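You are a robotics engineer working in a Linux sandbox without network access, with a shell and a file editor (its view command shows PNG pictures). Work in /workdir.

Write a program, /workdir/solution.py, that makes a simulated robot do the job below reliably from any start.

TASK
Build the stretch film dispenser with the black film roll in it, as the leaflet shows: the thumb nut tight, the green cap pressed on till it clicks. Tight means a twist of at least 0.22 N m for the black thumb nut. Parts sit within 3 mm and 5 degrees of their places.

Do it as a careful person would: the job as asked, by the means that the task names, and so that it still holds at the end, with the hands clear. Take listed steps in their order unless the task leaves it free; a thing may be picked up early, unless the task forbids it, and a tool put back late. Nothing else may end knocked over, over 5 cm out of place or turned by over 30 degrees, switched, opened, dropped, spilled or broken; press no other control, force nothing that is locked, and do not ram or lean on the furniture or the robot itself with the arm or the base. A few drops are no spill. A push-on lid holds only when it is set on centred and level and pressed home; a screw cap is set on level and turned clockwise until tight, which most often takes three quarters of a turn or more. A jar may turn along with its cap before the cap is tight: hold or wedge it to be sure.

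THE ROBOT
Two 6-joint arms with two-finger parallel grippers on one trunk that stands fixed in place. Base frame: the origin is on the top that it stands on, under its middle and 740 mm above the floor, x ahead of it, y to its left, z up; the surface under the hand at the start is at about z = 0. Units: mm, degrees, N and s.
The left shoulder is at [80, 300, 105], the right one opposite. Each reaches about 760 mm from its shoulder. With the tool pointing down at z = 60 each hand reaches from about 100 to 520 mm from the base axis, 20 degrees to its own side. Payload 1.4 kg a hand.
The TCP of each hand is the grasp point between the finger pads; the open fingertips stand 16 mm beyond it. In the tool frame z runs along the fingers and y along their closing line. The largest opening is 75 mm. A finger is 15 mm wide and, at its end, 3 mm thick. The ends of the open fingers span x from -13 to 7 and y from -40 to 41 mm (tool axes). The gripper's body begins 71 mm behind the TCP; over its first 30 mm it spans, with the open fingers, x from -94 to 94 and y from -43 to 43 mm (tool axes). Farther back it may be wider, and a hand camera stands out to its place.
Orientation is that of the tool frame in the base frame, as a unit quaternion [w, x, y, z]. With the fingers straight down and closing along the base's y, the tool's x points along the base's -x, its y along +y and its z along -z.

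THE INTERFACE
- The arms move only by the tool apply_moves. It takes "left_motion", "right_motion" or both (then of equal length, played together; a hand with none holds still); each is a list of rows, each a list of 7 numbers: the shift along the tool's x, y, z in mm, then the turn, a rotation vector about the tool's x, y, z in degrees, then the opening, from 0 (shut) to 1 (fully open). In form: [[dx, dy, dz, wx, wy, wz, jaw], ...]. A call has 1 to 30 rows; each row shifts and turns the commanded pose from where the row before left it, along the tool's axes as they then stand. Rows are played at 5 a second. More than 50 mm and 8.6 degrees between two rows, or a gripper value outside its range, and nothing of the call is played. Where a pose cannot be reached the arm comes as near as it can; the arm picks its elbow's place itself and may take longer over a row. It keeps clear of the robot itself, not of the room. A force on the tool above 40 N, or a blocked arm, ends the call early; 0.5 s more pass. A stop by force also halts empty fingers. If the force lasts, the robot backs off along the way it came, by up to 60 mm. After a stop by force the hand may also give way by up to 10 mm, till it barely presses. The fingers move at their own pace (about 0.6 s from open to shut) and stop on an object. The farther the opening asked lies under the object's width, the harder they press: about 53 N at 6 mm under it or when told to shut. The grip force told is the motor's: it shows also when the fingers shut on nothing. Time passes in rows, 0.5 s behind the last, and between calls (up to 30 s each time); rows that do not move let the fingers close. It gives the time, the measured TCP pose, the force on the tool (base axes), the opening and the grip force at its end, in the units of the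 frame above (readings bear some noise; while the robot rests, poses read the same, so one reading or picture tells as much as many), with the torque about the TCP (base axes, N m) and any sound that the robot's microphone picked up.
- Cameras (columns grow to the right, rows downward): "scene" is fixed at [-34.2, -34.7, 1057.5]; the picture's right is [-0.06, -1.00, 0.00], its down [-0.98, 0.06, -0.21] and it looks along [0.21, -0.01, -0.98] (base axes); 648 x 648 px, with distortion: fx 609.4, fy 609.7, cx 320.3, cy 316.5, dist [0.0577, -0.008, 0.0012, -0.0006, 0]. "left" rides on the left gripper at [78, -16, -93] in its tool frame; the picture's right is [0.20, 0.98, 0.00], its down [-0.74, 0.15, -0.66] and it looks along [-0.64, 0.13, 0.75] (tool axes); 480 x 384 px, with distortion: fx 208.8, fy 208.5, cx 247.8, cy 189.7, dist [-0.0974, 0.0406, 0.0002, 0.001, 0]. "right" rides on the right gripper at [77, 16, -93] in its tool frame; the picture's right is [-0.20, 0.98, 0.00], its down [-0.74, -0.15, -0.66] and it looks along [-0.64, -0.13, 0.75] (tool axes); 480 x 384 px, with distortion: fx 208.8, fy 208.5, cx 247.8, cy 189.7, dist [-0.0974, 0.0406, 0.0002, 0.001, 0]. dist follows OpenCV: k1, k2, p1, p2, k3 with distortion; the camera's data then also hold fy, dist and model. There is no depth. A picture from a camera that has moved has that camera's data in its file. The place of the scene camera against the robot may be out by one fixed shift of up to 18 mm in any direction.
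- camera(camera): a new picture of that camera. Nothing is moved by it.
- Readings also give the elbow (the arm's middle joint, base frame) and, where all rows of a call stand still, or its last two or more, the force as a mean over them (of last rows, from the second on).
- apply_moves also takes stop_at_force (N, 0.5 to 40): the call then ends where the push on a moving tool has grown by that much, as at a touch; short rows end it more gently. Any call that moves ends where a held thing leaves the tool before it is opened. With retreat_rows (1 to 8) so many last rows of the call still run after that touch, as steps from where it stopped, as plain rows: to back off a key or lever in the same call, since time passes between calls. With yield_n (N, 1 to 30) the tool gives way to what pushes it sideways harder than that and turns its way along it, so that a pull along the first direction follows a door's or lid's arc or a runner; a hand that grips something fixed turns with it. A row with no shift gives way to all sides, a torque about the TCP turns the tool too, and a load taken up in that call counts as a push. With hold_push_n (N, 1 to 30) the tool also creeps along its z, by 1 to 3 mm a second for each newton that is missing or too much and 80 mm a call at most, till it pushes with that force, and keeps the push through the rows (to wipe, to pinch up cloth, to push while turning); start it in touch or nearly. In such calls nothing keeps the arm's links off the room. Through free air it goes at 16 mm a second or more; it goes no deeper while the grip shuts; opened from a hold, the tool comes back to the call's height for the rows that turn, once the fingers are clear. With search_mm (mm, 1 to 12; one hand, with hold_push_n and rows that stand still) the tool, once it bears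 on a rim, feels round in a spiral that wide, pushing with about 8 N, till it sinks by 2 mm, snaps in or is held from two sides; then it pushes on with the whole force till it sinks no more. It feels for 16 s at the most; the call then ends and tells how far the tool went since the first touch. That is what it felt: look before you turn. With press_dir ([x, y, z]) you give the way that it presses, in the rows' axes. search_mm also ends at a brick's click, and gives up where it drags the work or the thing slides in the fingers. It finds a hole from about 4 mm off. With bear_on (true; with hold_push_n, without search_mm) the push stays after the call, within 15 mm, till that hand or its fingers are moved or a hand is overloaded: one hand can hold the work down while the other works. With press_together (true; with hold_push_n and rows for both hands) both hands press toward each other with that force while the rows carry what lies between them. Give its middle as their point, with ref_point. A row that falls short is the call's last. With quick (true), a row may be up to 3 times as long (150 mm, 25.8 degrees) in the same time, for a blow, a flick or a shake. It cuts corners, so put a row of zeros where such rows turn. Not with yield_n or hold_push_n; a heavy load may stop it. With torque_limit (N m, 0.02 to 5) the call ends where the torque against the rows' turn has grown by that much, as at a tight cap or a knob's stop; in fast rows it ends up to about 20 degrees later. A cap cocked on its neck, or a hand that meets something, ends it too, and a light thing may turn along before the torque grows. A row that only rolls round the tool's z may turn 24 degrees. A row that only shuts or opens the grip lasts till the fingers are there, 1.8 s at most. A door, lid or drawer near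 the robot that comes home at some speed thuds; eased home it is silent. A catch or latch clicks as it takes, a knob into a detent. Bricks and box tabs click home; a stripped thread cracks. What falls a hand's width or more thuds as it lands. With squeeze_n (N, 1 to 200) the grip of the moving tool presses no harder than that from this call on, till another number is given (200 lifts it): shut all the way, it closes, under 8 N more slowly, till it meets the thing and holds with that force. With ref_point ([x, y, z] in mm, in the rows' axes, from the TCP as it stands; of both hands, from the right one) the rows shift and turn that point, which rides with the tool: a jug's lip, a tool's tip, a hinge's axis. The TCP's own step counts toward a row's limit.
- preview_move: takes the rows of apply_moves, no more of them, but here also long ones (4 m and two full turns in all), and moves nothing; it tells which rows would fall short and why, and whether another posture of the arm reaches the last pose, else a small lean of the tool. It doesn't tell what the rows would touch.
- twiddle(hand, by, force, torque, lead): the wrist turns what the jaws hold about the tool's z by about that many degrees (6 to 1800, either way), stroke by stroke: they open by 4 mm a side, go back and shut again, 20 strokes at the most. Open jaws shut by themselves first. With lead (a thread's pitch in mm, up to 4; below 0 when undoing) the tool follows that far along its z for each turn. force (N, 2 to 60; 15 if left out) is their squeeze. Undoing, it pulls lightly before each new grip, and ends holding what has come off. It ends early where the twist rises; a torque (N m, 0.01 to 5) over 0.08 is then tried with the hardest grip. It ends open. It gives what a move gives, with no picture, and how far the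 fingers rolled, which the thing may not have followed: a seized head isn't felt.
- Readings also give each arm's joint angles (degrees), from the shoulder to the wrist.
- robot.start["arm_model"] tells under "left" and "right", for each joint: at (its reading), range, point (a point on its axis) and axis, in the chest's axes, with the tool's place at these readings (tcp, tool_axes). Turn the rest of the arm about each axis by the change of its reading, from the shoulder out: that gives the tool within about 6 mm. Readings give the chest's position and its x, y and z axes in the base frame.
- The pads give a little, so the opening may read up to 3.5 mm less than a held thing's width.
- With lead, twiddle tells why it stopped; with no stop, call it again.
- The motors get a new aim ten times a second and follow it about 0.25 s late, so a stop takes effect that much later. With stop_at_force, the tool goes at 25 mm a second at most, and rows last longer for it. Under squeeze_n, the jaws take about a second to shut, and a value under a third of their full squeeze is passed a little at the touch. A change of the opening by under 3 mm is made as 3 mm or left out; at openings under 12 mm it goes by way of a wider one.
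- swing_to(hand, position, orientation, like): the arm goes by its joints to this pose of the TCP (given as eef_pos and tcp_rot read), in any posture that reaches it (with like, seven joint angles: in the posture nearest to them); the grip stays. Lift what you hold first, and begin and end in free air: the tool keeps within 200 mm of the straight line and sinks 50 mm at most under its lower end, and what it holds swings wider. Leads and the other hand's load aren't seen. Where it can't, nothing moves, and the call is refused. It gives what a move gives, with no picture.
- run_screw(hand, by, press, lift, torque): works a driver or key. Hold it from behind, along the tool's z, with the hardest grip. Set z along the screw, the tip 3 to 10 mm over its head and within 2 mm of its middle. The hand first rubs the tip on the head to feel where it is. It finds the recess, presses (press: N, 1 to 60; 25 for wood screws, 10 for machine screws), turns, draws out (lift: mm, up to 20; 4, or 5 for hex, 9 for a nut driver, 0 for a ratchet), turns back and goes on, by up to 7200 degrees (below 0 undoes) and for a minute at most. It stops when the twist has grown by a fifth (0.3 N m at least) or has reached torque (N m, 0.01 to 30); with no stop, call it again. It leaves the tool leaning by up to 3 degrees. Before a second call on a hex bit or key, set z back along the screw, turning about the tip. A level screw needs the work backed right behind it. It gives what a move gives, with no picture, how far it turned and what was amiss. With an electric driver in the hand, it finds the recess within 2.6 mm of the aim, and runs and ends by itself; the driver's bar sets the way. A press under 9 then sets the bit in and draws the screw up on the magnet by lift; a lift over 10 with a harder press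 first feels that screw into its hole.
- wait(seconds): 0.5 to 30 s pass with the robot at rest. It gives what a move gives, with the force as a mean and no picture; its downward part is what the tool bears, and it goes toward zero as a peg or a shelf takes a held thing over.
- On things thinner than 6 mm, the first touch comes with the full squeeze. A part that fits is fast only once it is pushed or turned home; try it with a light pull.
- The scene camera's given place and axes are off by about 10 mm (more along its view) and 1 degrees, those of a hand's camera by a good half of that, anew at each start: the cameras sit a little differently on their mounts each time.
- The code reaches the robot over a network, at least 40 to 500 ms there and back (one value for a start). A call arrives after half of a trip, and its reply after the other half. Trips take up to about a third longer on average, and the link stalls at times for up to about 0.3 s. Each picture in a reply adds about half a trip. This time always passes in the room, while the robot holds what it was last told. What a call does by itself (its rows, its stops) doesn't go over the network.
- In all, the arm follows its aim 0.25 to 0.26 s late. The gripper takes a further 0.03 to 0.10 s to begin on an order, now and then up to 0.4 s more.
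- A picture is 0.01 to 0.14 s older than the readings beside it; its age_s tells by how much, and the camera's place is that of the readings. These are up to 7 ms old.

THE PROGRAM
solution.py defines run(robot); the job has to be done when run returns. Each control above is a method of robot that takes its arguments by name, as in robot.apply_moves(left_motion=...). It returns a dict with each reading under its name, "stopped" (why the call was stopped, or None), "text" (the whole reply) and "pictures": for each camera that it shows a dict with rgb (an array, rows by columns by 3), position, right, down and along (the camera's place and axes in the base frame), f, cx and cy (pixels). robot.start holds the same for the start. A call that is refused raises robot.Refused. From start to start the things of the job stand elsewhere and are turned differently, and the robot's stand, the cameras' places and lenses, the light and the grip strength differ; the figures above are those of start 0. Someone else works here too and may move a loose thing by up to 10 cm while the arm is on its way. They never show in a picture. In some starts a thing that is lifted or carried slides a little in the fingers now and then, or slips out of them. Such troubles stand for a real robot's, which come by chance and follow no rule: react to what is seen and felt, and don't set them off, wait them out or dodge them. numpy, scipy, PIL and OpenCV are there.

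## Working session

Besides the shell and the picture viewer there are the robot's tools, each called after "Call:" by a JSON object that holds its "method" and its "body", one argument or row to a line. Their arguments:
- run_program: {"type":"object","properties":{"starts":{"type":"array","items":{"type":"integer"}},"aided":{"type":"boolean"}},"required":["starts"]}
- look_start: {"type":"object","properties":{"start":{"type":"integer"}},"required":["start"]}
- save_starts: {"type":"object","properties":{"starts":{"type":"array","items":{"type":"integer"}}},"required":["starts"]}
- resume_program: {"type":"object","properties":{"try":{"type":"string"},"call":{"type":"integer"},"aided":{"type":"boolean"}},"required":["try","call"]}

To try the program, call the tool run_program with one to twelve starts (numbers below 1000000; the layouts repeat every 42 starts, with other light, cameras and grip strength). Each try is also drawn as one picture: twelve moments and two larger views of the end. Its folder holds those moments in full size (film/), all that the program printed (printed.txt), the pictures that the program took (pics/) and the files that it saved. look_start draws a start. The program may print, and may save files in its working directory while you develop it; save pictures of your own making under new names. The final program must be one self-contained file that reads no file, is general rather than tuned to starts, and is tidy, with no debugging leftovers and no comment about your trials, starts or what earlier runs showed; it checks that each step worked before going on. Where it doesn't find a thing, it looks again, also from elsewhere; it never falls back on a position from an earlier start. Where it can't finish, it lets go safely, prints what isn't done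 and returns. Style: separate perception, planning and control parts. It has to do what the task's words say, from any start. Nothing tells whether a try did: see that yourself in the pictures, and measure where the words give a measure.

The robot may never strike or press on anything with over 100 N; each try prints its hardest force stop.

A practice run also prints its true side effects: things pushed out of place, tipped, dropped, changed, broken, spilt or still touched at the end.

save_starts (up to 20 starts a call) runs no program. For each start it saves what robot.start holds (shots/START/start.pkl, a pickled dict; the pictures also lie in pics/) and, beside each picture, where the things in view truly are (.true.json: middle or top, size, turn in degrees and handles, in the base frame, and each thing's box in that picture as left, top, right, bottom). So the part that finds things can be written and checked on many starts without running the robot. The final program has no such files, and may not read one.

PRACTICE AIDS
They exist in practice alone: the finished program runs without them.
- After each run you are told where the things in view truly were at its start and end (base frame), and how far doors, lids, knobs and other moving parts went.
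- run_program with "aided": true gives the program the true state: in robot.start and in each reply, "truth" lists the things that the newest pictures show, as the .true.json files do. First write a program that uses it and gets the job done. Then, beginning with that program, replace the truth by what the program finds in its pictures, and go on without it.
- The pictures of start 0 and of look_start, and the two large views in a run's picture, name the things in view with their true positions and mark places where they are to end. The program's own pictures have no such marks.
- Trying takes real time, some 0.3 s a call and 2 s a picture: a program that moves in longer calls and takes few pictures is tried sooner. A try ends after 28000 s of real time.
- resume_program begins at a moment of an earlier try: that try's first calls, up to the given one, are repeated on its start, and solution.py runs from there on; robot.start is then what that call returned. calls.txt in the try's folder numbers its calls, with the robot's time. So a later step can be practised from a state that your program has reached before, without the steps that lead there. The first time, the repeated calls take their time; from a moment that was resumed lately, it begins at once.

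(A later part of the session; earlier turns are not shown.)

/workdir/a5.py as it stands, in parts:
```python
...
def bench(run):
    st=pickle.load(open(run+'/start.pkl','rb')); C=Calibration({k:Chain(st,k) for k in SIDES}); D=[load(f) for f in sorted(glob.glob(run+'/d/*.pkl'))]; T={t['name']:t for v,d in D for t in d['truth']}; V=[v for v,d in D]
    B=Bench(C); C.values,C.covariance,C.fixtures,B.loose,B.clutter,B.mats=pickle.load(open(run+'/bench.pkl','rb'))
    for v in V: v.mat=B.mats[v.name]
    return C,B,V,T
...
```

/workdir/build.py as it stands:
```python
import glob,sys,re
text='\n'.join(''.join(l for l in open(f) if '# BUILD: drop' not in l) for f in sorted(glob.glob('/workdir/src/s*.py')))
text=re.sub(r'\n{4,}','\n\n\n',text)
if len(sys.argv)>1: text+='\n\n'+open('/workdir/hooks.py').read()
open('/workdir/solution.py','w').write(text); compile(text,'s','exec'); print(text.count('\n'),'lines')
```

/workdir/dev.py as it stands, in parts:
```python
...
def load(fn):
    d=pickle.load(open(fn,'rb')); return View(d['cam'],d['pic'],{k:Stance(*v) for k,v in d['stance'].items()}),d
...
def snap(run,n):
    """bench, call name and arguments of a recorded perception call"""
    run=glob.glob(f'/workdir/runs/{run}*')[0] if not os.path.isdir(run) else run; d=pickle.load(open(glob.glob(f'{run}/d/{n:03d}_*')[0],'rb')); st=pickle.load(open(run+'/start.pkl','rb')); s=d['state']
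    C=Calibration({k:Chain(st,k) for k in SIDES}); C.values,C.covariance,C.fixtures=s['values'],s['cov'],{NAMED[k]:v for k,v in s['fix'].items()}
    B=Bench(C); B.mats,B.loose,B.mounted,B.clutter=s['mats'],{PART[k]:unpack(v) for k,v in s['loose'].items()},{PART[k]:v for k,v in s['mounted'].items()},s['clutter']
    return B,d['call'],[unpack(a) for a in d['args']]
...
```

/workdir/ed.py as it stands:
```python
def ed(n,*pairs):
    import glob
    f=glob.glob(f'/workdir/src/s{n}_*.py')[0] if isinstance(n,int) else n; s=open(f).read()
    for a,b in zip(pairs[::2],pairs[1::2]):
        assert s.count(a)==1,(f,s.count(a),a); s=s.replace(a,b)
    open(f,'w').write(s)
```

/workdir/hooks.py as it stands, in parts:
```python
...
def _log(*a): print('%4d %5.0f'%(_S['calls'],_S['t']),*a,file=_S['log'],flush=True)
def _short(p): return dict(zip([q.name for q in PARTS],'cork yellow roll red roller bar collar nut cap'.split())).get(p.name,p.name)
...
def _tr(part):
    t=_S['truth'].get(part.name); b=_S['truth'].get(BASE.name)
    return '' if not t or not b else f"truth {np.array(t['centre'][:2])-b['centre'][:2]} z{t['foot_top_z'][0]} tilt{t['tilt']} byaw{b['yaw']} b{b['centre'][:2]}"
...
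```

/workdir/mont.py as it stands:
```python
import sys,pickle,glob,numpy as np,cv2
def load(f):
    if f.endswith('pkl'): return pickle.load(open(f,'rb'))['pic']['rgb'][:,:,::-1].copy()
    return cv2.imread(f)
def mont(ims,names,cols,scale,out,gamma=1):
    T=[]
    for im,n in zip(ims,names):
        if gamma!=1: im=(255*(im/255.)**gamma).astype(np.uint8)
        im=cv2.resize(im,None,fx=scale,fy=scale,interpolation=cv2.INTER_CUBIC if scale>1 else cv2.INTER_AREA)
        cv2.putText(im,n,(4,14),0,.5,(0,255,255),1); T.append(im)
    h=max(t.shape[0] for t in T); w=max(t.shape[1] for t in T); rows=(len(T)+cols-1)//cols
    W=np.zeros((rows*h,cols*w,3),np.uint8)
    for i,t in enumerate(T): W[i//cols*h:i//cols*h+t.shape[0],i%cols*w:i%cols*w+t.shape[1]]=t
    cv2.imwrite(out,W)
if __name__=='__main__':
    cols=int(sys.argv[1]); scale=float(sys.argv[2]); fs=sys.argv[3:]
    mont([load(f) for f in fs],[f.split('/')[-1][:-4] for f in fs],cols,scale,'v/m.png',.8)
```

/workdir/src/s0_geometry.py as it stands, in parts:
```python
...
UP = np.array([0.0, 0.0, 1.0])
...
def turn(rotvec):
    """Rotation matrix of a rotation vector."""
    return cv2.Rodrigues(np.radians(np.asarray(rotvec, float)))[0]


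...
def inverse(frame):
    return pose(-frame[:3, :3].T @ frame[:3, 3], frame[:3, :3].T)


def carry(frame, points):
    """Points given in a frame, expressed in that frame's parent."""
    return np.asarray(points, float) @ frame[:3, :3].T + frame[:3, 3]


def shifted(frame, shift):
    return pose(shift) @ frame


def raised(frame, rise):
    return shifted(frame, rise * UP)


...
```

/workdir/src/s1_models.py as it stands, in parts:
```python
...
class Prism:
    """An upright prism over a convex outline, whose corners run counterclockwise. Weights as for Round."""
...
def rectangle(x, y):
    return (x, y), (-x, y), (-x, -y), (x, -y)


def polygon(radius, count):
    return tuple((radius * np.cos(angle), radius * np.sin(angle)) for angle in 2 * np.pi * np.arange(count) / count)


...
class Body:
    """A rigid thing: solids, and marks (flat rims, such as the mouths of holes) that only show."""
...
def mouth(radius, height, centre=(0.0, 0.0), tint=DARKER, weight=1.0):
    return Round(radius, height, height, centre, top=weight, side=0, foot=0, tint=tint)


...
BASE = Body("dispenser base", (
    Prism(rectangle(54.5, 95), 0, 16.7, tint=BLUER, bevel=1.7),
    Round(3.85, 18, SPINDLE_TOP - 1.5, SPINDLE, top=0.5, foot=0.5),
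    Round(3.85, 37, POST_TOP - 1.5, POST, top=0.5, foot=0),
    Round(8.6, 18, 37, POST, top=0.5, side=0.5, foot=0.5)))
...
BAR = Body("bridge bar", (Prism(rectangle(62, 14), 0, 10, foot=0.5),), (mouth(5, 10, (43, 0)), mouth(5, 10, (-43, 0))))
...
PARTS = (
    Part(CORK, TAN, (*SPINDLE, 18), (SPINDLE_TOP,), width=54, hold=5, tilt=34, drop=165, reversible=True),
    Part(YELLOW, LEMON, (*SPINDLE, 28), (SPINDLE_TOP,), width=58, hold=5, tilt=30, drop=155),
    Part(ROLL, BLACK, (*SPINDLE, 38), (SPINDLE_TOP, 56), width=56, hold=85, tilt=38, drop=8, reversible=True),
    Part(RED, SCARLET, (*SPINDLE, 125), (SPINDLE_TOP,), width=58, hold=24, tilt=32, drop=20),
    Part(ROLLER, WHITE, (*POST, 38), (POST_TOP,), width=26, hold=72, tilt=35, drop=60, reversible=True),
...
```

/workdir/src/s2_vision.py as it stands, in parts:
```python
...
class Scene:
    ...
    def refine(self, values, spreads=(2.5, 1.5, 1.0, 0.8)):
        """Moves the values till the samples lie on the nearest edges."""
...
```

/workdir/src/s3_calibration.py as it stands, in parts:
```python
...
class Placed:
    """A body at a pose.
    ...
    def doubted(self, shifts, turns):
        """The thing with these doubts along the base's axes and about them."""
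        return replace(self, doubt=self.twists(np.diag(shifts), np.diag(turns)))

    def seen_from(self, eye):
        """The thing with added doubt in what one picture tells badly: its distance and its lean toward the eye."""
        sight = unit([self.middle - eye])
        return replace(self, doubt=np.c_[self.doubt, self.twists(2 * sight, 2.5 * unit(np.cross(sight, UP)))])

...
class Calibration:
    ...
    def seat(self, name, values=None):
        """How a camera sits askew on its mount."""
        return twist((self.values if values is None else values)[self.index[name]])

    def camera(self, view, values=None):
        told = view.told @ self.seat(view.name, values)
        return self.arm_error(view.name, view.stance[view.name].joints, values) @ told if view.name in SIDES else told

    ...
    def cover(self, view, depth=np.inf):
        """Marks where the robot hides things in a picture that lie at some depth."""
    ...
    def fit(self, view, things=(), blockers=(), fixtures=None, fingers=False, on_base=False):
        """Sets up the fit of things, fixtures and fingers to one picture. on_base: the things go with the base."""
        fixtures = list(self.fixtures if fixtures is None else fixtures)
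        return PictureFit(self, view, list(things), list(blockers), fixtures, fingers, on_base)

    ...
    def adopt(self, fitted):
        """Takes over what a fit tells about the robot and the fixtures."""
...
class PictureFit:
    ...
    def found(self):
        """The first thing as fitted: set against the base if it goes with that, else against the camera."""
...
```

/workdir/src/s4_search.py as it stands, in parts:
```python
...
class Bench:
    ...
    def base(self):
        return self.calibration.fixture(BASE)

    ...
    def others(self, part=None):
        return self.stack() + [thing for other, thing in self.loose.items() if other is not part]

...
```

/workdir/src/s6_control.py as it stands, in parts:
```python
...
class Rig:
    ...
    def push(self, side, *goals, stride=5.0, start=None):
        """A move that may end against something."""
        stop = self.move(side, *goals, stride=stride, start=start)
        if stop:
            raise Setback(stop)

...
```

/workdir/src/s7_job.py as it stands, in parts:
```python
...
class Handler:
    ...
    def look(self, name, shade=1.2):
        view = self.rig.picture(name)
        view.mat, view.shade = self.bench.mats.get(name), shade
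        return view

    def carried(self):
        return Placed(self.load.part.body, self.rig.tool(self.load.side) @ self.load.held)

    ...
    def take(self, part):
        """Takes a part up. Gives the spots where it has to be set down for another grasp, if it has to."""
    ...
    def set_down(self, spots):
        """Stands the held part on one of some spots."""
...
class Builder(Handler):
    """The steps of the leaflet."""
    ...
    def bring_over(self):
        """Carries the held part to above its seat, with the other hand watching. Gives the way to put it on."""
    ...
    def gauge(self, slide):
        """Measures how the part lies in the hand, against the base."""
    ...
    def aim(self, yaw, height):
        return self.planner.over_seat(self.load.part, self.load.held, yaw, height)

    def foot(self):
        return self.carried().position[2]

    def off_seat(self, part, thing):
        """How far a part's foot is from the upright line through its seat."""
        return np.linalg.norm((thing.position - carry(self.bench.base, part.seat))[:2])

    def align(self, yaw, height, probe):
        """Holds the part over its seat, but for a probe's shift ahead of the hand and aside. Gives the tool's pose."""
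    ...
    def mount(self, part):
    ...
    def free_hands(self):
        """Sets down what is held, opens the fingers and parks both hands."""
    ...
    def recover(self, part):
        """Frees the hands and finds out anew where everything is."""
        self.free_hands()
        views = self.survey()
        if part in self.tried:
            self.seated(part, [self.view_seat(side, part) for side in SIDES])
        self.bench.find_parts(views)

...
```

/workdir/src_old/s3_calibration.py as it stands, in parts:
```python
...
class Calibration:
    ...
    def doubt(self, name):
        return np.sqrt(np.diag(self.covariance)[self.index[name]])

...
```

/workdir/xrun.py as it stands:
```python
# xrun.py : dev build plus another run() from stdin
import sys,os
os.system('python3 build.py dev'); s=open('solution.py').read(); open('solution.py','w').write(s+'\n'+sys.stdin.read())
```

```bash
cd /workdir; export OMP_NUM_THREADS=1 OPENBLAS_NUM_THREADS=1; cat dbg.py; python3 dbg.py 049_start51 57 61
```

```text
from dev import *
# replays recorded perception calls and draws the chosen fits: dbg.py run n [n...]
ims=[];names=[]
of=Bench.fitted
def fitted(s,chart,part,trials,**k):
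    S=of(s,chart,part,trials,**k); _,t,f=S; m=chart.match(t,part.colour); print('   ',f.view.name,len(trials),'sup %.2f colour %.2f met %.0f/%.0f'%(t.support,m,f.result.met[0],f.result.count[0]),'lean %.0f'%t.lean,t.middle,f.result.met[1:],f.result.count[1:])
    im=draw(f); ims.append(im if FULL else cv2.resize(around(draw(f,4),f,SZ,4),(440,440),interpolation=cv2.INTER_AREA)); names.append(f'{N} {f.view.name} {t.support:.2f}'); return S
SZ=int(os.environ.get("SZ",55)); Bench.fitted=fitted; FULL='full' in sys.argv
for N in [int(a) for a in sys.argv[2:] if a!='full']:
    B,call,a=snap(sys.argv[1],N); print(N,call); r=getattr(B,call)(*a)
mont(ims,names,min(len(ims),2 if FULL else 4),.6 if FULL else .7,'v/m.png')
57 measure
    right 1 sup 0.72 colour 0.60 met 69/90 lean 0 [298.3   16.19 207.3 ] [27.5] [32.]
    left 1 sup 0.56 colour 0.02 met 48/64 lean 1 [298.73  19.05 206.22] [62.5] [82.]
61 measure
    right 1 sup 0.75 colour 0.55 met 72/88 lean 0 [299.45  13.28 207.4 ] [29.5] [33.5]
    left 1 sup 0.57 colour 0.02 met 47/62 lean 1 [299.82  15.82 206.31] [61.] [82.]
```

View /workdir/v/m.png

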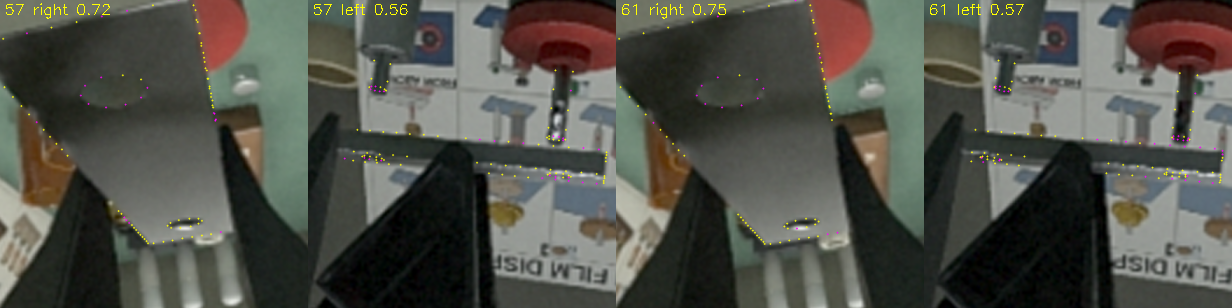

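```bash
cd /workdir; export OMP_NUM_THREADS=1 OPENBLAS_NUM_THREADS=1; python3 - <<'E'
import json,glob
for f in glob.glob('shots/1/pics/000_scene*.true.json'):
    for t in json.load(open(f))['things']:
        if any(k in t['name'] for k in ('bar','nut','collar','cap','yellow','base')): print(t)
E
cat > c11.py <<'E'
from dev import *
from multiprocessing import Pool
# own view and observer's view of held parts, each by itself: c11.py part runs...
def cases(parts,runs,most=4):
    X=[]
    for r in [os.path.dirname(f) for p in runs for f in sorted(glob.glob(f'runs/{p}*/log.txt'))]:
        for k in parts:
            Y=[(r,int(w[2][1:])) for w in map(str.split,open(r+'/log.txt')) if len(w)>5 and w[3]=='measure' and w[4]==k and w[5]=='moved']
            Y=Y[1:-1] if k!='nut' else Y[1:3]
            X+=[Y[i] for i in sorted(set(np.linspace(0,len(Y)-1,most).astype(int)))] if Y else []
    return X
def truth(B,views,part):
    T=views[-1].truth; t,b=T[part.name],T[BASE.name]; R=turn((b['yaw']+90)*UP); return R.T@(np.array(t['centre'])-(*b['centre'][:2],0))
def go(x):
    run,n=x; B,call,(views,part,g)=snap(run,n); true=truth(B,views,part); out=[]
    if len(views)<2 or np.linalg.norm(true[:2]-part.seat[:2])>12: return None
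    g=Placed(part.body,shifted(g.frame,carry(B.base,true)-g.middle)).doubted((3,3,3),(1.5,1.5,1.5))
    for v in views:
        B.calibration.cover(v,carry(inverse(B.calibration.camera(v)),g.middle)[2])
        f=B.calibration.fit(v,[g],B.others(part),fixtures=[BASE],on_base=True).refine(); t=f.found()
        out.append(np.r_[carry(inverse(B.base),t.middle)-true,t.support,np.linalg.norm((t.frame[:3,:3]@t.doubt[:3]),axis=1)])
    return run[5:],n,views[0].name,views[1].name,np.array(out)
if __name__=='__main__':
    R=list(filter(None,Pool(2).map(go,cases(sys.argv[1].split(','),sys.argv[2:]),4)))
    for run in sorted({r[0] for r in R}):
        S=[r for r in R if r[0]==run]; A=np.array([r[4] for r in S]); print(run,S[0][2][0],S[0][3][0],len(S),'own',A[:,0,:4].mean(0).round(1),'obs',A[:,1,:4].mean(0).round(1),'obs y',A[:,1,1].round(1))
    A=np.array([r[4] for r in R]); print('mean',A.mean(0),'sd',A.std(0)[:,:4],sep='\n')
E
time python3 c11.py bar 046 049
```

```text
{'name': 'yellow core plug', 'centre': [347.0, 196.0, 14.0], 'size': [58.0, 58.0, 28.0], 'yaw': -79.0, 'tilt': 0, 'foot_top_z': [0.0, 28.0], 'box': [306, 276, 342, 307]}
{'name': 'bridge bar', 'centre': [330.0, -200.0, 23.0], 'size': [124.0, 28.0, 10.0], 'yaw': -90.0, 'tilt': 0, 'foot_top_z': [18.0, 28.0], 'box': [444, 456, 497, 514]}
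{'name': 'brass collar', 'centre': [194.0, -245.0, 6.0], 'size': [22.0, 22.0, 12.0], 'yaw': -108.0, 'tilt': 0, 'foot_top_z': [0.0, 12.0], 'box': [389, 541, 407, 561]}
{'name': 'black thumb nut', 'centre': [82.0, -42.0, 10.0], 'size': [40.0, 40.0, 20.0], 'yaw': 72.0, 'tilt': 0, 'foot_top_z': [0.0, 20.0], 'box': [237, 456, 265, 485]}
{'name': 'green end cap', 'centre': [161.0, 54.0, 9.0], 'size': [18.0, 18.0, 17.0], 'yaw': -151.0, 'tilt': 0, 'foot_top_z': [0.0, 17.0], 'box': [262, 393, 274, 408]}
046_start14 r l 4 own [-0.9 -1.3  1.2  0.8] obs [ 1.1  0.2 -0.1  0.6] obs y [ 0.5  0.7  0.1 -0.5]
046_start33 r l 3 own [-0.9 -1.4  2.1  0.8] obs [ 2.3 -2.  -0.5  0.6] obs y [-3.1 -1.9 -1. ]
046_start42 r l 3 own [-0.4 -1.3  1.2  0.8] obs [ 2.  -0.1 -0.3  0.7] obs y [-1.4  0.   1.1]
046_start45 r l 4 own [-0.6 -1.5  1.2  0.9] obs [ 1.9  1.1 -0.3  0.7] obs y [ 1.2  1.6  2.5 -0.8]
046_start46 r l 3 own [-0.5 -1.1  1.7  0.8] obs [1.9 1.1 0.2 0.6] obs y [1.  0.6 1.7]
046_start47 r l 4 own [-0.9 -1.3  1.9  0.8] obs [1.3 0.3 0.2 0.7] obs y [-0.5  1.2  0.2  0.2]
046_start50 r l 4 own [-0.4 -2.5  2.   0.9] obs [ 3.4 -0.2 -0.8  0.6] obs y [-1.7 -0.2  1.2 -0.1]
046_start65 r l 3 own [-0.7 -0.8  1.2  0.8] obs [0.9 1.1 1.2 0.8] obs y [0.8 1.5 1. ]
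046_start77 r l 4 own [-1.  -1.4  2.1  0.8] obs [ 2.5  0.5 -1.2  0.6] obs y [0.4 0.4 0.6 0.5]
046_start79 r l 4 own [-0.7 -1.9  2.   0.8] obs [2.6 0.3 1.7 0.8] obs y [0.4 0.3 0.6 0. ]
046_start80 r l 3 own [ 0.   0.4 -0.8  0.8] obs [ 1.8 -0.7 -0.9  0.6] obs y [-1.8 -0.7  0.4]
046_start81 r l 4 own [-0.6 -1.   1.6  0.9] obs [1.5 0.5 0.3 0.6] obs y [-0.6  1.   0.6  0.9]
049_start43 r l 4 own [-0.8 -2.1  2.2  0.9] obs [ 2.9 -0.2 -0.3  0.7] obs y [-0.7  0.1 -1.   0.7]
049_start44 r l 4 own [-0.5 -0.5  1.   0.8] obs [ 2.6 -1.8 -0.5  0.7] obs y [-2.9 -1.  -3.3 -0.1]
049_start48 r l 4 own [-0.2 -0.5  2.3  0.8] obs [ 1.7  0.2 -1.   0.6] obs y [-2.9  1.6  0.8  1.2]
049_start51 r l 4 own [-1.1 -2.1  2.2  0.8] obs [1.2 0.8 0.1 0.7] obs y [-0.5  1.6  1.   1.2]
049_start53 r l 3 own [-0.5 -1.4  1.4  0.8] obs [ 0.9  0.9 -0.   0.7] obs y [-1.2  0.4  3.7]
049_start54 r l 4 own [-1.1 -2.1  1.7  0.8] obs [1.9 0.5 1.4 0.8] obs y [-0.5  1.1  0.4  1. ]
049_start55 r l 4 own [-0.8 -2.4  2.3  0.8] obs [ 1.3  1.2 -1.3  0.6] obs y [ 0.5  3.5  0.9 -0.1]
049_start57 r l 4 own [-0.7 -2.1  2.1  0.8] obs [2.5 0.6 0.2 0.7] obs y [-1.   2.  -0.4  1.7]
049_start58 r l 4 own [-0.5 -1.5  2.   0.8] obs [ 3.   0.3 -0.   0.7] obs y [-0.7  0.1  0.7  1. ]
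049_start60 r l 4 own [-0.7 -2.2  1.5  0.9] obs [ 1.8 -0.5  0.6  0.8] obs y [-1.2 -0.7 -0.2 -0.1]
049_start61 r l 4 own [ 0.2  1.  -1.5  0.9] obs [ 2.  -1.5 -0.6  0.6] obs y [-3.2 -1.8 -0.7 -0.4]
049_start62 r l 4 own [-0.7 -2.4  1.4  0.9] obs [ 2.7 -2.3 -0.7  0.7] obs y [-2.6 -2.7 -3.2 -0.8]
mean
[[-0.64 -1.42  1.52  0.83  0.3   0.67  0.56]
 [ 2.01  0.   -0.12  0.68  2.01  0.54  0.67]]
sd
[[0.43 0.96 0.98 0.05]
 [1.53 1.39 1.15 0.11]]
real	0m26.877s
user	0m40.290s
sys	0m0.675s
```

```bash
cd /workdir; export OMP_NUM_THREADS=1 OPENBLAS_NUM_THREADS=1; cat > c12.py <<'E'
from c11 import *
import c11
def own(x):
    run,n=x; B,call,(views,part,g)=snap(run,n); true=truth(B,views,part); out=[]; v=views[0]
    if np.linalg.norm(true[:2]-part.seat[:2])>12: return None
    for body in V:
        h=Placed(body,shifted(g.frame,carry(B.base,true)-g.middle)).doubted((3,3,3),(1.5,1.5,1.5))
        B.calibration.cover(v,carry(inverse(B.calibration.camera(v)),g.middle)[2])
        f=B.calibration.fit(v,[h],B.others(part),fixtures=[BASE],on_base=True).refine(); t=f.found()
        out.append(np.r_[carry(inverse(B.base),t.middle)-true,t.support,f.result.merit,np.degrees((inverse(B.base)@t.frame)[1,2])])
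    return run[5:],np.array(out)
def bar(L=62,W=14,r=5,wt=1,H=10): return Body(BAR.name,(Prism(rectangle(L,W),0,H,foot=.5),),(mouth(r,H,(43,0),weight=wt),mouth(r,H,(-43,0),weight=wt)))
N=[{},dict(W=14.3),dict(W=14.3,L=62.3),dict(L=61.5),dict(r=4.5),dict(r=5.5),dict(wt=.01),dict(wt=3)]; V=[bar(**k) for k in N]
R=list(filter(None,Pool(2).map(own,cases(['bar'],['046','049'],2),4))); A=np.array([r[1] for r in R])
for i,k in enumerate(N): print(k,A[:,i].mean(0),A[:,i,:3].std(0))
print([(r[0],r[1][0].round(1)) for r in R if r[1][0,2]<0])
E
time python3 c12.py; ./lg 049_start61 | grep -E " bar" | head -8 | cut -c1-170;  ./lg 049_start62 | grep -E " bar" | head -8 | cut -c1-170
```

```text
{} [-0.66 -1.33  1.64  0.83 47.15 -0.02] [0.4  0.91 0.99]
{'W': 14.3} [-0.53 -0.37  1.14  0.82 45.86 -0.32] [0.36 0.85 0.88]
{'W': 14.3, 'L': 62.3} [-0.49 -0.11  1.08  0.82 46.52 -0.28] [0.4  0.86 0.91]
{'L': 61.5} [-0.7  -1.71  1.71  0.82 46.17 -0.09] [0.39 1.19 1.02]
{'r': 4.5} [-0.65 -1.34  1.62  0.83 47.51 -0.03] [0.42 0.92 0.97]
{'r': 5.5} [-0.66 -1.32  1.67  0.79 44.9  -0.04] [0.41 0.9  1.  ]
{'wt': 0.01} [-0.69 -1.28  1.68  0.9  44.33 -0.08] [0.38 0.89 0.99]
{'wt': 3} [-0.64 -1.45  1.68  0.76 53.3   0.07] [0.43 1.27 0.96]
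[('046_start80', array([ 0.4, -0.1, -0.8,  0.9, 55.7, -0. ])), ('046_start80', array([-0.5,  0.4, -0.8,  0.8, 45.3,  0. ])), ('049_start61', array([-0.1,  0.5, -1.2,  0.8, 35. ,  0. ])), ('049_start61', array([ 0. ,  1.5, -1.6,  1. , 50.4,  0. ]))]
 26 43 #1 find_parts roll[477. 219.]70 roller[399. -138.]75 red[450. 33.]90 yellow[207. 336.]81 nut[111. -36.]82 cork[372. 285.]81 cap[414. 123.]62 bar[345. -93.]81 colla
 297 435 plan_fetch bar right cost 1.2 tilt 46 head 90 gap 46 0s
 302 444 #44 examine bar moved [-5.6 1.9 6.8] lean 0 sup 0.99 rel [29.6 -211.8] truth [25. -215.] z18.0 tilt0 0.7s
 303 444 plan_fetch bar right cost 0.7 tilt 46 head -268 gap 46 0s
 306 447 #45 examine bar moved [-1. 1.5 -0.2] lean 0 sup 0.99 rel [28.7 -210.3] truth [25. -215.] z18.0 tilt0 0.8s
 311 452 #46 examine bar moved [0.5 -1.1 1.8] lean 0 sup 0.93 rel [29.2 -211.6] truth [25. -215.] z18.0 tilt0 0.7s
 324 471 #48 measure bar moved [1.7 -1. -0.1] in base [2.5 0.5 219.6] axis [-2.5 0.2] yaw 88.7 sup 0.72 truth [2. 0.] z221.0 tilt1 1.4s
 329 476 #49 measure bar moved [-0.6 1. 0.7] in base [-0.9 0.6 205.7] axis [2.6 -0.3] yaw 90.8 sup 0.72 truth [-1. -1.] z207.0 tilt2 1.6s
 26 41 #1 find_parts roll[156. 75.]47 roller[381. -141.]66 red[438. 18.]90 yellow[168. 198.]78 nut[123. -15.]46 cork[354. 291.]72 cap[444. -213.]65 bar[324. -90.]82 colla
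 301 412 plan_fetch bar right cost 0.7 tilt 39 head 90 gap 46 0s
 305 419 #44 examine bar moved [-8.2 -0.4 9.] lean 0 sup 0.97 rel [22.1 -208.7] truth [21. -210.] z18.0 tilt0 0.4s
 306 419 plan_fetch bar right cost 0.5 tilt 39 head -270 gap 46 0s
 308 421 #45 examine bar moved [-0.3 -0.1 0.6] lean 0 sup 0.97 rel [21.8 -208.8] truth [21. -210.] z18.0 tilt0 0.4s
 313 426 #46 examine bar moved [-0.3 -0.9 0.7] lean 0 sup 0.86 rel [21.5 -209.8] truth [21. -210.] z18.0 tilt0 0.4s
 325 443 #48 measure bar moved [1.3 -1.2 1.1] in base [1.7 -1.3 219.5] axis [-0.1 0.2] yaw 89.8 sup 0.80 truth [2. 1.] z218.0 tilt1 1.6s
 328 446 #49 measure bar moved [0.4 -0.2 0.1] in base [1.2 1.4 205.7] axis [-0.1 0.5] yaw 89.8 sup 0.82 truth [2. 4.] z203.0 tilt1 1.2s
real	0m50.545s
user	1m23.641s
sys	0m0.461s
```

```bash
cd /workdir; export OMP_NUM_THREADS=1 OPENBLAS_NUM_THREADS=1; cat > c12.py <<'E'
from c11 import *
def own(x):
    run,n=x; out=[]
    for body in V:
        B,call,(views,part,g)=snap(run,n); true=truth(B,views,part)
        if np.linalg.norm(true[:2]-part.seat[:2])>12: return None
        h=Placed(body,shifted(g.frame,carry(B.base,true+(-.6,-1.3,1.6))-g.middle)).doubted((1.5,1.5,1.5),(1.5,1.5,1.5)); row=[]
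        for v in views:
            B.calibration.cover(v,carry(inverse(B.calibration.camera(v)),g.middle)[2])
            f=B.calibration.fit(v,[h],B.others(part),fixtures=[BASE],on_base=True).refine(); t=f.found(); before=B.base; B.calibration.adopt(f)
            h=replace(t,frame=B.base@inverse(before)@t.frame).seen_from(v.told[:3,3])
            row.append(np.r_[carry(inverse(B.base),h.middle)-true,t.support])
        out.append(row)
    return run[5:],np.array(out)
def bar(L=62,W=14,r=5,wt=1,H=10,side=0,foot=.5): return Body(BAR.name,(Prism(rectangle(L,W),0,H,foot=foot,side=side),),(mouth(r,H,(43,0),weight=wt),mouth(r,H,(-43,0),weight=wt)))
N=[{},dict(side=1),dict(side=3),dict(side=3,foot=1),dict(side=3,W=14.3,L=62.3)]; V=[bar(**k) for k in N]
R=list(filter(None,Pool(2).map(own,cases(['bar'],['046','049'],3),4))); A=np.array([r[1] for r in R])
for i,k in enumerate(N): print(k,'own',A[:,i,0].mean(0),A[:,i,0,:3].std(0),'both',A[:,i,1].mean(0),A[:,i,1,:3].std(0),np.percentile(np.hypot(*A[:,i,1,:2].T),[50,80,95]))
E
time python3 c12.py
```

```text
{} own [-0.71 -1.8   1.7   0.81] [0.39 1.13 0.71] both [-0.46 -0.1   1.15  0.69] [0.4  1.29 0.61] [0.76 1.14 3.28]
{'side': 1} own [-0.71 -1.79  1.72  0.81] [0.37 0.78 0.7 ] both [-0.45  0.13  1.09  0.71] [0.38 0.53 0.62] [0.73 0.97 1.21]
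{'side': 3} own [-0.72 -1.9   1.76  0.82] [0.38 0.72 0.71] both [-0.45  0.13  1.07  0.72] [0.38 0.57 0.62] [0.77 1.02 1.3 ]
{'side': 3, 'foot': 1} own [-0.7  -1.84  1.74  0.83] [0.37 0.67 0.73] both [-0.39  0.11  1.19  0.74] [0.37 0.52 0.62] [0.69 0.93 1.2 ]
{'side': 3, 'W': 14.3, 'L': 62.3} own [-0.59 -0.88  1.37  0.81] [0.37 0.94 0.67] both [-0.45 -0.    1.17  0.72] [0.36 0.87 0.62] [0.74 1.03 1.44]
real	1m38.812s
user	2m45.068s
sys	0m1.772s
```

```bash
cd /workdir; python3 - <<'E'
from ed import ed
ed(1,'''BAR = Body("bridge bar", (Prism(rectangle(62, 14), 0, 10, foot=0.5),), (mouth(5, 10, (43, 0)), mouth(5, 10, (-43, 0))))''',
'''BAR = Body("bridge bar", (Prism(rectangle(62, 14), 0, 10, side=2, foot=1),),
           (mouth(5, 10, (43, 0)), mouth(5, 10, (-43, 0))))''')
ed(4,'(self.CLEAR if seen else self.HELD)','self.HELD')
E
python3 xrun.py <<'E'
def _run(robot):
    b=Builder(robot); b.recover(PARTS[0]); rig=b.rig
    for p in (PARTS[5],PARTS[6]):
        if b.take(p): return
        way=b.bring_over(); b.gauge(3); rig.go(b.load.side,b.aim(way.yaw,p.entries[0]+13),stride=10); side=b.load.side; entry=196
        for r in (0,1.5,2.5,3.5):
            for a in (0,90,180,270):
                probe=r*turn(a*UP)[:2,0]; hover=b.align(way.yaw,entry+6,probe); b.look(side); t=_tr(p)[:22]; low=raised(hover,-17); res='miss'; feet=[]
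                rig.push(side,low,stride=3,start=hover)
                for radius in (0,2,3.5,5):
                    if radius: rig.push(side,*[shifted(low,(*q,0)) for q in polygon(radius,12)],shifted(low,(radius,0,0)),low,stride=3,start=low)
                    feet.append(round(b.foot(),1))
                    if b.foot()<entry-2.5: res=radius; break
                _log('TRIAL',_short(p),r,a,t,res,[float(f) for f in feet],'%.1f'%b.off_seat(p,b.carried()))
                rig.push(side,raised(hover,2),start=low)
        b.free_hands()
E
```

```text
2300 lines
```

Call:
{"method": "run_program", "body": {
  "starts": [51,55,61],
  "aided": true
}}

```text
start 51: the program ran to its end; ended at 105 s after 56 calls; force stops 0; side effects: film bridge is still touched; picture: runs/050_start51/film.png
truly, at the start (base frame, mm): cork brake disc middle [327.0, 195.0, 5.0], turned 134.0 degrees; yellow core plug middle [474.0, -12.0, 14.0], turned -108.0 degrees; black film roll middle [468.0, 205.0, 53.0], turned 132.0 degrees; red core plug middle [176.0, 38.0, 18.0], turned 86.0 degrees; white guide roller middle [388.0, -245.0, 69.0], turned -90.0 degrees; bridge bar middle [329.0, -196.0, 23.0], turned -90.0 degrees; brass collar middle [431.0, 58.0, 6.0], turned 170.0 degrees; black thumb nut middle [181.0, 154.0, 10.0], turned 92.0 degrees; green end cap middle [133.0, -28.0, 9.0], turned 69.0 degrees; amber shade middle [395.0, 290.0, 43.0], turned 90.0 degrees; amber shade middle [445.0, 370.0, 43.0], turned 90.0 degrees; amber shade middle [345.0, 370.0, 43.0], turned 90.0 degrees; silver knob middle [280.0, 300.0, 9.0], turned 90.0 degrees; silver knob middle [260.0, 370.0, 9.0], turned 90.0 degrees; brass sleeve middle [435.0, 485.0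, 15.0], turned 90.0 degrees; brass sleeve middle [435.0, 570.0, 15.0], turned 90.0 degrees
truly, at the end (base frame, mm): cork brake disc middle [327.0, 195.0, 5.0], turned 134.0 degrees; yellow core plug middle [474.0, -12.0, 14.0], turned -108.0 degrees; black film roll middle [468.0, 205.0, 53.0], turned 132.0 degrees; red core plug middle [176.0, 38.0, 18.0], turned 86.0 degrees; white guide roller middle [388.0, -245.0, 69.0], turned -90.0 degrees; bridge bar middle [329.0, -194.0, 232.0], turned -89.0 degrees; brass collar middle [431.0, 58.0, 6.0], turned 170.0 degrees; black thumb nut middle [181.0, 154.0, 10.0], turned 92.0 degrees; green end cap middle [133.0, -28.0, 9.0], turned 69.0 degrees; amber shade middle [345.0, 370.0, 43.0], turned 90.0 degrees; silver knob middle [260.0, 370.0, 9.0], turned 90.0 degrees; silver knob middle [280.0, 300.0, 9.0], turned 90.0 degrees; amber shade middle [395.0, 290.0, 43.0], turned 90.0 degrees; amber shade middle [445.0, 370.0, 43.0], turned 90.0 degrees; table lamp base middle [310.0, 570.0, 41.0], turned -90.0 degrees; brass sleeve middle [435.0, 485.0, 15.0], turned 90.0 degrees
real 66 cpu 29 robot 105

start 55: the program ran to its end; ended at 101 s after 54 calls; force stops 0; side effects: film bridge is still touched; picture: runs/050_start55/film.png
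truly, at the start (base frame, mm): cork brake disc middle [485.0, 219.0, 5.0], turned 155.0 degrees; yellow core plug middle [420.0, -40.0, 14.0], turned -108.0 degrees; black film roll middle [127.0, 102.0, 53.0], turned -17.0 degrees; red core plug middle [450.0, 77.0, 18.0], turned 171.0 degrees; white guide roller middle [388.0, -245.0, 69.0], turned -90.0 degrees; bridge bar middle [324.0, -198.0, 23.0], turned -90.0 degrees; brass collar middle [259.0, -112.0, 6.0], turned 52.0 degrees; black thumb nut middle [486.0, -236.0, 10.0], turned 81.0 degrees; green end cap middle [511.0, 33.0, 9.0], turned 72.0 degrees; amber shade middle [395.0, 290.0, 43.0], turned 90.0 degrees; amber shade middle [445.0, 370.0, 43.0], turned 90.0 degrees; amber shade middle [345.0, 370.0, 43.0], turned 90.0 degrees; silver knob middle [280.0, 300.0, 9.0], turned 90.0 degrees; silver knob middle [260.0, 370.0, 9.0], turned 90.0 degrees; brass sleeve middle [435.0, 485.0, 15.0], turned 90.0 degrees; brass sleeve middle [435.0, 570.0, 15.0], turned 90.0 degrees
truly, at the end (base frame, mm): cork brake disc middle [485.0, 219.0, 5.0], turned 155.0 degrees; yellow core plug middle [420.0, -40.0, 14.0], turned -108.0 degrees; black film roll middle [127.0, 102.0, 53.0], turned -17.0 degrees; red core plug middle [450.0, 77.0, 18.0], turned 171.0 degrees; white guide roller middle [388.0, -245.0, 69.0], turned -90.0 degrees; bridge bar middle [323.0, -197.0, 235.0], turned -88.0 degrees; brass collar middle [259.0, -112.0, 6.0], turned 52.0 degrees; black thumb nut middle [486.0, -236.0, 10.0], turned 81.0 degrees; green end cap middle [511.0, 33.0, 9.0], turned 72.0 degrees; amber shade middle [345.0, 370.0, 43.0], turned 90.0 degrees; silver knob middle [260.0, 370.0, 9.0], turned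 90.0 degrees; silver knob middle [280.0, 300.0, 9.0], turned 90.0 degrees; amber shade middle [395.0, 290.0, 43.0], turned 90.0 degrees; amber shade middle [445.0, 370.0, 43.0], turned 90.0 degrees; table lamp base middle [310.0, 570.0, 41.0], turned -90.0 degrees; brass sleeve middle [435.0, 485.0, 15.0], turned 90.0 degrees
real 65 cpu 29 robot 101

start 61: the program ran to its end; ended at 455 s after 345 calls; force stops 0; side effects: film collar is still touched; picture: runs/050_start61/film.png
truly, at the start (base frame, mm): cork brake disc middle [375.0, 276.0, 5.0], turned 85.0 degrees; yellow core plug middle [216.0, 328.0, 14.0], turned -81.0 degrees; black film roll middle [484.0, 207.0, 53.0], turned 96.0 degrees; red core plug middle [442.0, 24.0, 18.0], turned -69.0 degrees; white guide roller middle [388.0, -145.0, 69.0], turned -90.0 degrees; bridge bar middle [330.0, -100.0, 23.0], turned -90.0 degrees; brass collar middle [498.0, 143.0, 6.0], turned 117.0 degrees; black thumb nut middle [108.0, -36.0, 10.0], turned -173.0 degrees; green end cap middle [409.0, 113.0, 9.0], turned -49.0 degrees; amber shade middle [395.0, 390.0, 43.0], turned 90.0 degrees; silver knob middle [280.0, 400.0, 9.0], turned 90.0 degrees; amber shade middle [445.0, 470.0, 43.0], turned 90.0 degrees; amber shade middle [345.0, 470.0, 43.0], turned 90.0 degrees; dispenser base middle [305.0, 115.0, 98.0], turned -90.0 degrees; blue plug middle [367.0, -495.0, 7.0], turned -90.0 degrees; silver knob middle [260.0, 470.0, 9.0], turned 90.0 degrees
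truly, at the end (base frame, mm): cork brake disc middle [375.0, 276.0, 5.0], turned 85.0 degrees; yellow core plug middle [216.0, 328.0, 14.0], turned -81.0 degrees; black film roll middle [501.0, 280.0, 53.0], turned 95.0 degrees; red core plug middle [442.0, 24.0, 18.0], turned -69.0 degrees; white guide roller middle [388.0, -145.0, 69.0], turned -90.0 degrees; bridge bar middle [167.0, 98.0, 5.0], turned -34.0 degrees; brass collar middle [500.0, 144.0, 236.0], turned 116.0 degrees; black thumb nut middle [108.0, -36.0, 10.0], turned -173.0 degrees; green end cap middle [409.0, 113.0, 9.0], turned -49.0 degrees; leaflet middle [650.0, 160.0, 133.0], turned -88.0 degrees; blue plug middle [367.0, -495.0, 7.0], turned -90.0 degrees; dispenser base middle [305.0, 115.0, 98.0], turned -90.0 degrees; amber shade middle [395.0, 390.0, 43.0], turned 90.0 degrees; amber shade middle [445.0, 470.0, 43.0], turned 90.0 degrees; silver knob middle [280.0, 400.0, 9.0], turned 90.0 degrees; amber shade middle [345.0, 470.0, 43.0], turned 90.0 degrees
real 276 cpu 86 robot 455
```

```bash
cd /workdir; for d in runs/050*; do echo $d; grep -E "TRIAL|SETBACK|Error" $d/log.txt | cut -c12-120; done
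```

```text
runs/050_start51
runs/050_start55
runs/050_start61
TRIAL bar 0 0 truth [0. 1.] z199.0 t 0 [184.8] 1.0
TRIAL bar 0 90 truth [-1. -1.] z199.0 miss [198.8, 198.9, 198.6, 198.2] 3.3
TRIAL bar 0 180 truth [-1.  2.] z199.0 0 [185.3] 1.4
TRIAL bar 0 270 truth [0. 1.] z200.0 t 0 [185.1] 0.7
TRIAL bar 1.5 0 truth [1. 0.] z199.0 t 0 [184.1] 2.5
TRIAL bar 1.5 90 truth [1. 0.] z199.0 t 0 [185.6] 0.5
TRIAL bar 1.5 180 truth [0. 3.] z199.0 t miss [198.9, 199.2, 199.3, 199.2] 4.2
TRIAL bar 1.5 270 truth [-2.  0.] z200.0 0 [187.0] 0.7
TRIAL bar 2.5 0 truth [ 0. -2.] z199.0 miss [198.7, 198.8, 198.4, 198.6] 4.0
TRIAL bar 2.5 90 truth [1. 0.] z197.0 t 0 [185.7] 1.1
TRIAL bar 2.5 180 truth [0. 4.] z199.0 t 3.5 [198.5, 198.9, 186.0] 0.3
TRIAL bar 2.5 270 truth [-3.  1.] z199.0 0 [184.6] 1.2
TRIAL bar 3.5 0 truth [ 0. -3.] z199.0 miss [199.2, 199.1, 199.4, 199.3] 7.4
TRIAL bar 3.5 90 truth [3. 1.] z198.0 t miss [199.0, 199.0, 198.6, 198.6] 4.4
TRIAL bar 3.5 180 truth [0. 4.] z198.0 t miss [198.7, 198.7, 198.6, 198.8] 1.9
TRIAL bar 3.5 270 truth [-4.  0.] z199.0 miss [199.0, 198.7, 199.0, 198.9] 2.5
```

```bash
cd /workdir; python3 xrun.py <<'E'
def _run(robot):
    b=Builder(robot); b.recover(PARTS[0]); rig=b.rig; b.mount(PARTS[4])
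    for p in (PARTS[5],PARTS[6]):
        while (s:=b.take(p)): b.set_down(s)
        way=b.bring_over(); b.gauge(3); side=b.load.side; entry=196
        rel=lambda: carry(inverse(b.bench.base),b.carried().position)-(*p.seat[:2],0)
        for k in range(6):
            hover=aim=b.align(way.yaw,entry+28,(0,0)); b.look(side); t=[_tr(p)[6:16]]; P=[rel()]
            for d in (3,6,9,15):
                rig.push(side,raised(hover,-d),stride=3,start=aim); aim=raised(hover,-d); P.append(rel()-P[0])
                if d==9: b.look(side); t.append(_tr(p)[6:16])
            _log('TRIAL',_short(p),side[0],*P,*t)
            rig.push(side,raised(hover,2),start=aim)
        b.free_hands()
E
```

```text
2300 lines
```

Call:
{"method": "run_program", "body": {
  "starts": [51,55],
  "aided": true
}}

```text
start 51: the program ran to its end; ended at 516 s after 353 calls; force stops 0; side effects: none; picture: runs/051_start51/film.png
truly, at the start (base frame, mm): cork brake disc middle [327.0, 195.0, 5.0], turned 134.0 degrees; yellow core plug middle [474.0, -12.0, 14.0], turned -108.0 degrees; black film roll middle [468.0, 205.0, 53.0], turned 132.0 degrees; red core plug middle [176.0, 38.0, 18.0], turned 86.0 degrees; white guide roller middle [388.0, -245.0, 69.0], turned -90.0 degrees; bridge bar middle [329.0, -196.0, 23.0], turned -90.0 degrees; brass collar middle [431.0, 58.0, 6.0], turned 170.0 degrees; black thumb nut middle [181.0, 154.0, 10.0], turned 92.0 degrees; green end cap middle [133.0, -28.0, 9.0], turned 69.0 degrees; amber shade middle [395.0, 290.0, 43.0], turned 90.0 degrees; amber shade middle [445.0, 370.0, 43.0], turned 90.0 degrees; amber shade middle [345.0, 370.0, 43.0], turned 90.0 degrees; silver knob middle [280.0, 300.0, 9.0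], turned 90.0 degrees; silver knob middle [260.0, 370.0, 9.0], turned 90.0 degrees; brass sleeve middle [435.0, 485.0, 15.0], turned 90.0 degrees; brass sleeve middle [435.0, 570.0, 15.0], turned 90.0 degrees
truly, at the end (base frame, mm): cork brake disc middle [327.0, 195.0, 5.0], turned 134.0 degrees; yellow core plug middle [474.0, -12.0, 14.0], turned -108.0 degrees; black film roll middle [468.0, 205.0, 53.0], turned 132.0 degrees; red core plug middle [176.0, 38.0, 18.0], turned 86.0 degrees; white guide roller middle [305.0, -27.0, 99.0], turned -55.0 degrees; bridge bar middle [157.0, -140.0, 5.0], turned -179.0 degrees; brass collar middle [444.0, 71.0, 6.0], turned -178.0 degrees; black thumb nut middle [181.0, 154.0, 10.0], turned 92.0 degrees; green end cap middle [133.0, -28.0, 9.0], turned 69.0 degrees; amber shade middle [345.0, 370.0, 43.0], turned 90.0 degrees; silver knob middle [260.0, 370.0, 9.0], turned 90.0 degrees; amber shade middle [395.0, 290.0, 43.0], turned 90.0 degrees; silver knob middle [280.0, 300.0, 9.0], turned 90.0 degrees; amber shade middle [445.0, 370.0, 43.0], turned 90.0 degrees; brass sleeve middle [435.0, 485.0, 15.0], turned 90.0 degrees; table lamp base middle [310.0, 570.0, 41.0], turned -90.0 degrees
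real 271 cpu 94 robot 516

start 55: the program ran to its end; ended at 550 s after 399 calls; force stops 0; side effects: none; picture: runs/051_start55/film.png
truly, at the start (base frame, mm): cork brake disc middle [485.0, 219.0, 5.0], turned 155.0 degrees; yellow core plug middle [420.0, -40.0, 14.0], turned -108.0 degrees; black film roll middle [127.0, 102.0, 53.0], turned -17.0 degrees; red core plug middle [450.0, 77.0, 18.0], turned 171.0 degrees; white guide roller middle [388.0, -245.0, 69.0], turned -90.0 degrees; bridge bar middle [324.0, -198.0, 23.0], turned -90.0 degrees; brass collar middle [259.0, -112.0, 6.0], turned 52.0 degrees; black thumb nut middle [486.0, -236.0, 10.0], turned 81.0 degrees; green end cap middle [511.0, 33.0, 9.0], turned 72.0 degrees; amber shade middle [395.0, 290.0, 43.0], turned 90.0 degrees; amber shade middle [445.0, 370.0, 43.0], turned 90.0 degrees; amber shade middle [345.0, 370.0, 43.0], turned 90.0 degrees; silver knob middle [280.0, 300.0, 9.0], turned 90.0 degrees; silver knob middle [260.0, 370.0, 9.0], turned 90.0 degrees; brass sleeve middle [435.0, 485.0, 15.0], turned 90.0 degrees; brass sleeve middle [435.0, 570.0, 15.0], turned 90.0 degrees
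truly, at the end (base frame, mm): cork brake disc middle [485.0, 219.0, 5.0], turned 155.0 degrees; yellow core plug middle [420.0, -40.0, 14.0], turned -108.0 degrees; black film roll middle [127.0, 102.0, 53.0], turned -17.0 degrees; red core plug middle [450.0, 77.0, 18.0], turned 171.0 degrees; white guide roller middle [305.0, -28.0, 99.0], turned -55.0 degrees; bridge bar middle [176.0, -78.0, 5.0], turned -149.0 degrees; brass collar middle [182.0, 17.0, 6.0], turned 91.0 degrees; black thumb nut middle [486.0, -236.0, 10.0], turned 81.0 degrees; green end cap middle [511.0, 33.0, 9.0], turned 72.0 degrees; amber shade middle [345.0, 370.0, 43.0], turned 90.0 degrees; silver knob middle [260.0, 370.0, 9.0], turned 90.0 degrees; silver knob middle [280.0, 300.0, 9.0], turned 90.0 degrees; amber shade middle [395.0, 290.0, 43.0], turned 90.0 degrees; amber shade middle [445.0, 370.0, 43.0], turned 90.0 degrees; table lamp base middle [310.0, 570.0, 41.0], turned -90.0 degrees; brass sleeve middle [435.0, 485.0, 15.0], turned 90.0 degrees
real 296 cpu 103 robot 549
```

```bash
cd /workdir; for d in runs/051*; do echo $d; grep -E "TRIAL|SETBACK|Error" $d/log.txt | cut -c17-160 | sed 's/  */ /g'; done
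```

```text
runs/051_start51
 bar r [ -0.4 -0.5 224.3] [ 0.5 0.1 -0.6] [ 0.1 0.5 -4.5] [ 0.7 0.7 -8.8] [ 1.2 1.2 -14.4] [-1. 1.] [0. 2.] z2
 bar r [ 0.2 0.2 224.3] [ 0.2 0. -5.9] [ 0.1 0.1 -8.9] [ -0.3 -0.4 -11.9] [ -0.1 0. -18.3] [ 1. -1.] [ 1. -1.] 
 bar r [ -0.2 -0.2 224.7] [ 1. -0.6 -3. ] [ 0. -0.4 -8.4] [ -0.3 -0. -11.1] [ -0.3 0.2 -16.5] [1. 0.] z2 [1. 0.] z2
 bar r [ -0.2 -0.4 224.5] [ 0.4 -0.1 -3.7] [ 0.3 -0.1 -6.7] [ 1. 0.6 -9.7] [ 0.1 1. -15.2] [-1. 1.] [0. 2.] z2
 bar r [ -0.4 0.1 224.2] [-0.5 -1.4 -1.5] [ 0.7 -0.8 -2.7] [ 0. -1.1 -8.7] [ 1.1 -1.2 -13.8] [1. 0.] z2 [0. 0.] z2
 bar r [ -0.3 0.3 224.8] [-0. -0.3 -3.7] [ 0. 0.1 -7.6] [ -0.6 0.1 -10.1] [ 1.4 0. -17.1] [0. 1.] z2 [-1. 1.] 
 collar l [ 0. 0.4 223.3] [-0.3 -0.9 -1.1] [ 0.4 0. -4.7] [ 1. -0.7 -7.2] [ 0.4 -1.3 -14.5] [ 0. 43.] [ 0. 42.] 
 collar l [ 0.4 0.1 223. ] [-1. 0.1 -2.5] [-0.6 0.2 -4.6] [-1.1 0.1 -8.2] [ -0.6 0.4 -15. ] [ 1. 42.] [ 0. 43.] 
 collar l [ -0.2 -0.3 223.5] [ 0.6 -0.4 -0.8] [ 0.5 -1.4 -4.2] [ 0.1 -1.2 -9.1] [ 0.1 -1.7 -14.9] [ 0. 42.] [ 1. 41.] 
 collar l [ 0.3 0.3 224.4] [ 0.3 -0.3 -1.8] [-0.4 0. -4.9] [ 0. 0.1 -6.9] [ -0.1 0.5 -13.2] [ 1. 43.] [ 1. 42.] 
 collar l [ -0.4 -0.3 224.8] [ 0.5 0.7 -2.9] [ 0.9 0.5 -7.9] [ 1.3 0.4 -10.1] [ 0.3 1.9 -15.9] [ 0. 42.] [ 2. 42.] 
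 collar l [ 0.3 0.1 224.9] [-0.4 0.3 -1.1] [-1.1 0.4 -5.7] [-1.3 0.7 -9.3] [ -0.7 0.2 -14.7] [ 1. 43.] [ 1. 43.] 
runs/051_start55
 bar r [ 0.2 -0.3 224.2] [ 0.1 0.3 -2.8] [ 0. 0.7 -5.9] [-0.5 1.2 -8.7] [ -0.5 1. -15.8] [0. 1.] z2 [0. 1.] z2
 bar r [ -0.3 -0.3 225.1] [ 0.3 0.5 -6.5] [ 1. 2.1 -7.8] [ 0.3 2.3 -11.2] [ 1.1 2.1 -17. ] [0. 1.] z2 [1. 2.] z2
 bar r [ -0.2 0.3 223.8] [-0.1 0.7 -2.1] [-0.6 0.4 -6. ] [-0.5 0.3 -8.2] [ -0.8 0.4 -14.5] [0. 1.] z2 [0. 1.] z2
 bar r [ 0.2 0.2 223.6] [ 0.8 -0.2 -3.6] [ 0.7 0.3 -6.5] [ 0.3 -0.1 -9.1] [ 1.1 0.5 -14.5] [0. 1.] z2 [0. 1.] z2
 bar r [ 0.4 -0.1 222.9] [-0.5 0.7 -0.9] [-0.5 0.5 -5. ] [-0.4 0.2 -7.4] [ -0.4 -0. -14.5] [0. 1.] z2 [0. 1.] z2
 bar r [ 0.3 0.3 223.7] [-0.4 0.3 -3.5] [-1.2 0.6 -6.5] [-0.7 0.1 -8.6] [ -0.2 0.6 -15.8] [0. 0.] z2 [0. 0.] z2
 collar r [ -0.2 0.4 224.5] [-0.2 0.1 -6.5] [ 0.4 0.6 -8.5] [ -0.2 -0.3 -11.6] [ 0.1 0.9 -17.9] [ 0. 43.] [ 0. 43.] 
 collar r [ -0.2 0. 222.9] [-0. 0. -0.4] [-0.4 -0.1 -4.4] [ 0.1 -0.1 -8.3] [ -0.1 1.4 -13.4] [ 0. 43.] [-1. 42.] 
 collar r [ -0.4 0.2 224.6] [-0.2 -0.1 -3.9] [ 0.3 0.3 -5.9] [-0.1 0.1 -8.2] [ -0.3 0.2 -14.9] [-1. 43.] [ 0. 43.] 
 collar r [ -0. 0.5 225.1] [ 0.3 -0. -5.5] [ 0.5 -0.2 -10.1] [ -0.2 -0.4 -12.6] [ 0.6 0.1 -19.1] [-1. 44.] [-1. 43.] 
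 collar r [ -0.4 -0.2 224.3] [ 0.7 -0.1 -0.8] [ 0.3 0.5 -4.8] [ 0.4 1.3 -8.2] [ 1.2 2. -14.6] [-1. 42.] [-1. 43.] 
 collar r [ 0. -0. 223.] [ 0.3 0.2 -6.1] [ 0.4 0.6 -9. ] [ 0.5 1.4 -12.8] [ 0.2 1.2 -18.1] [ 1. 42.] [ 2. 43.] 
```

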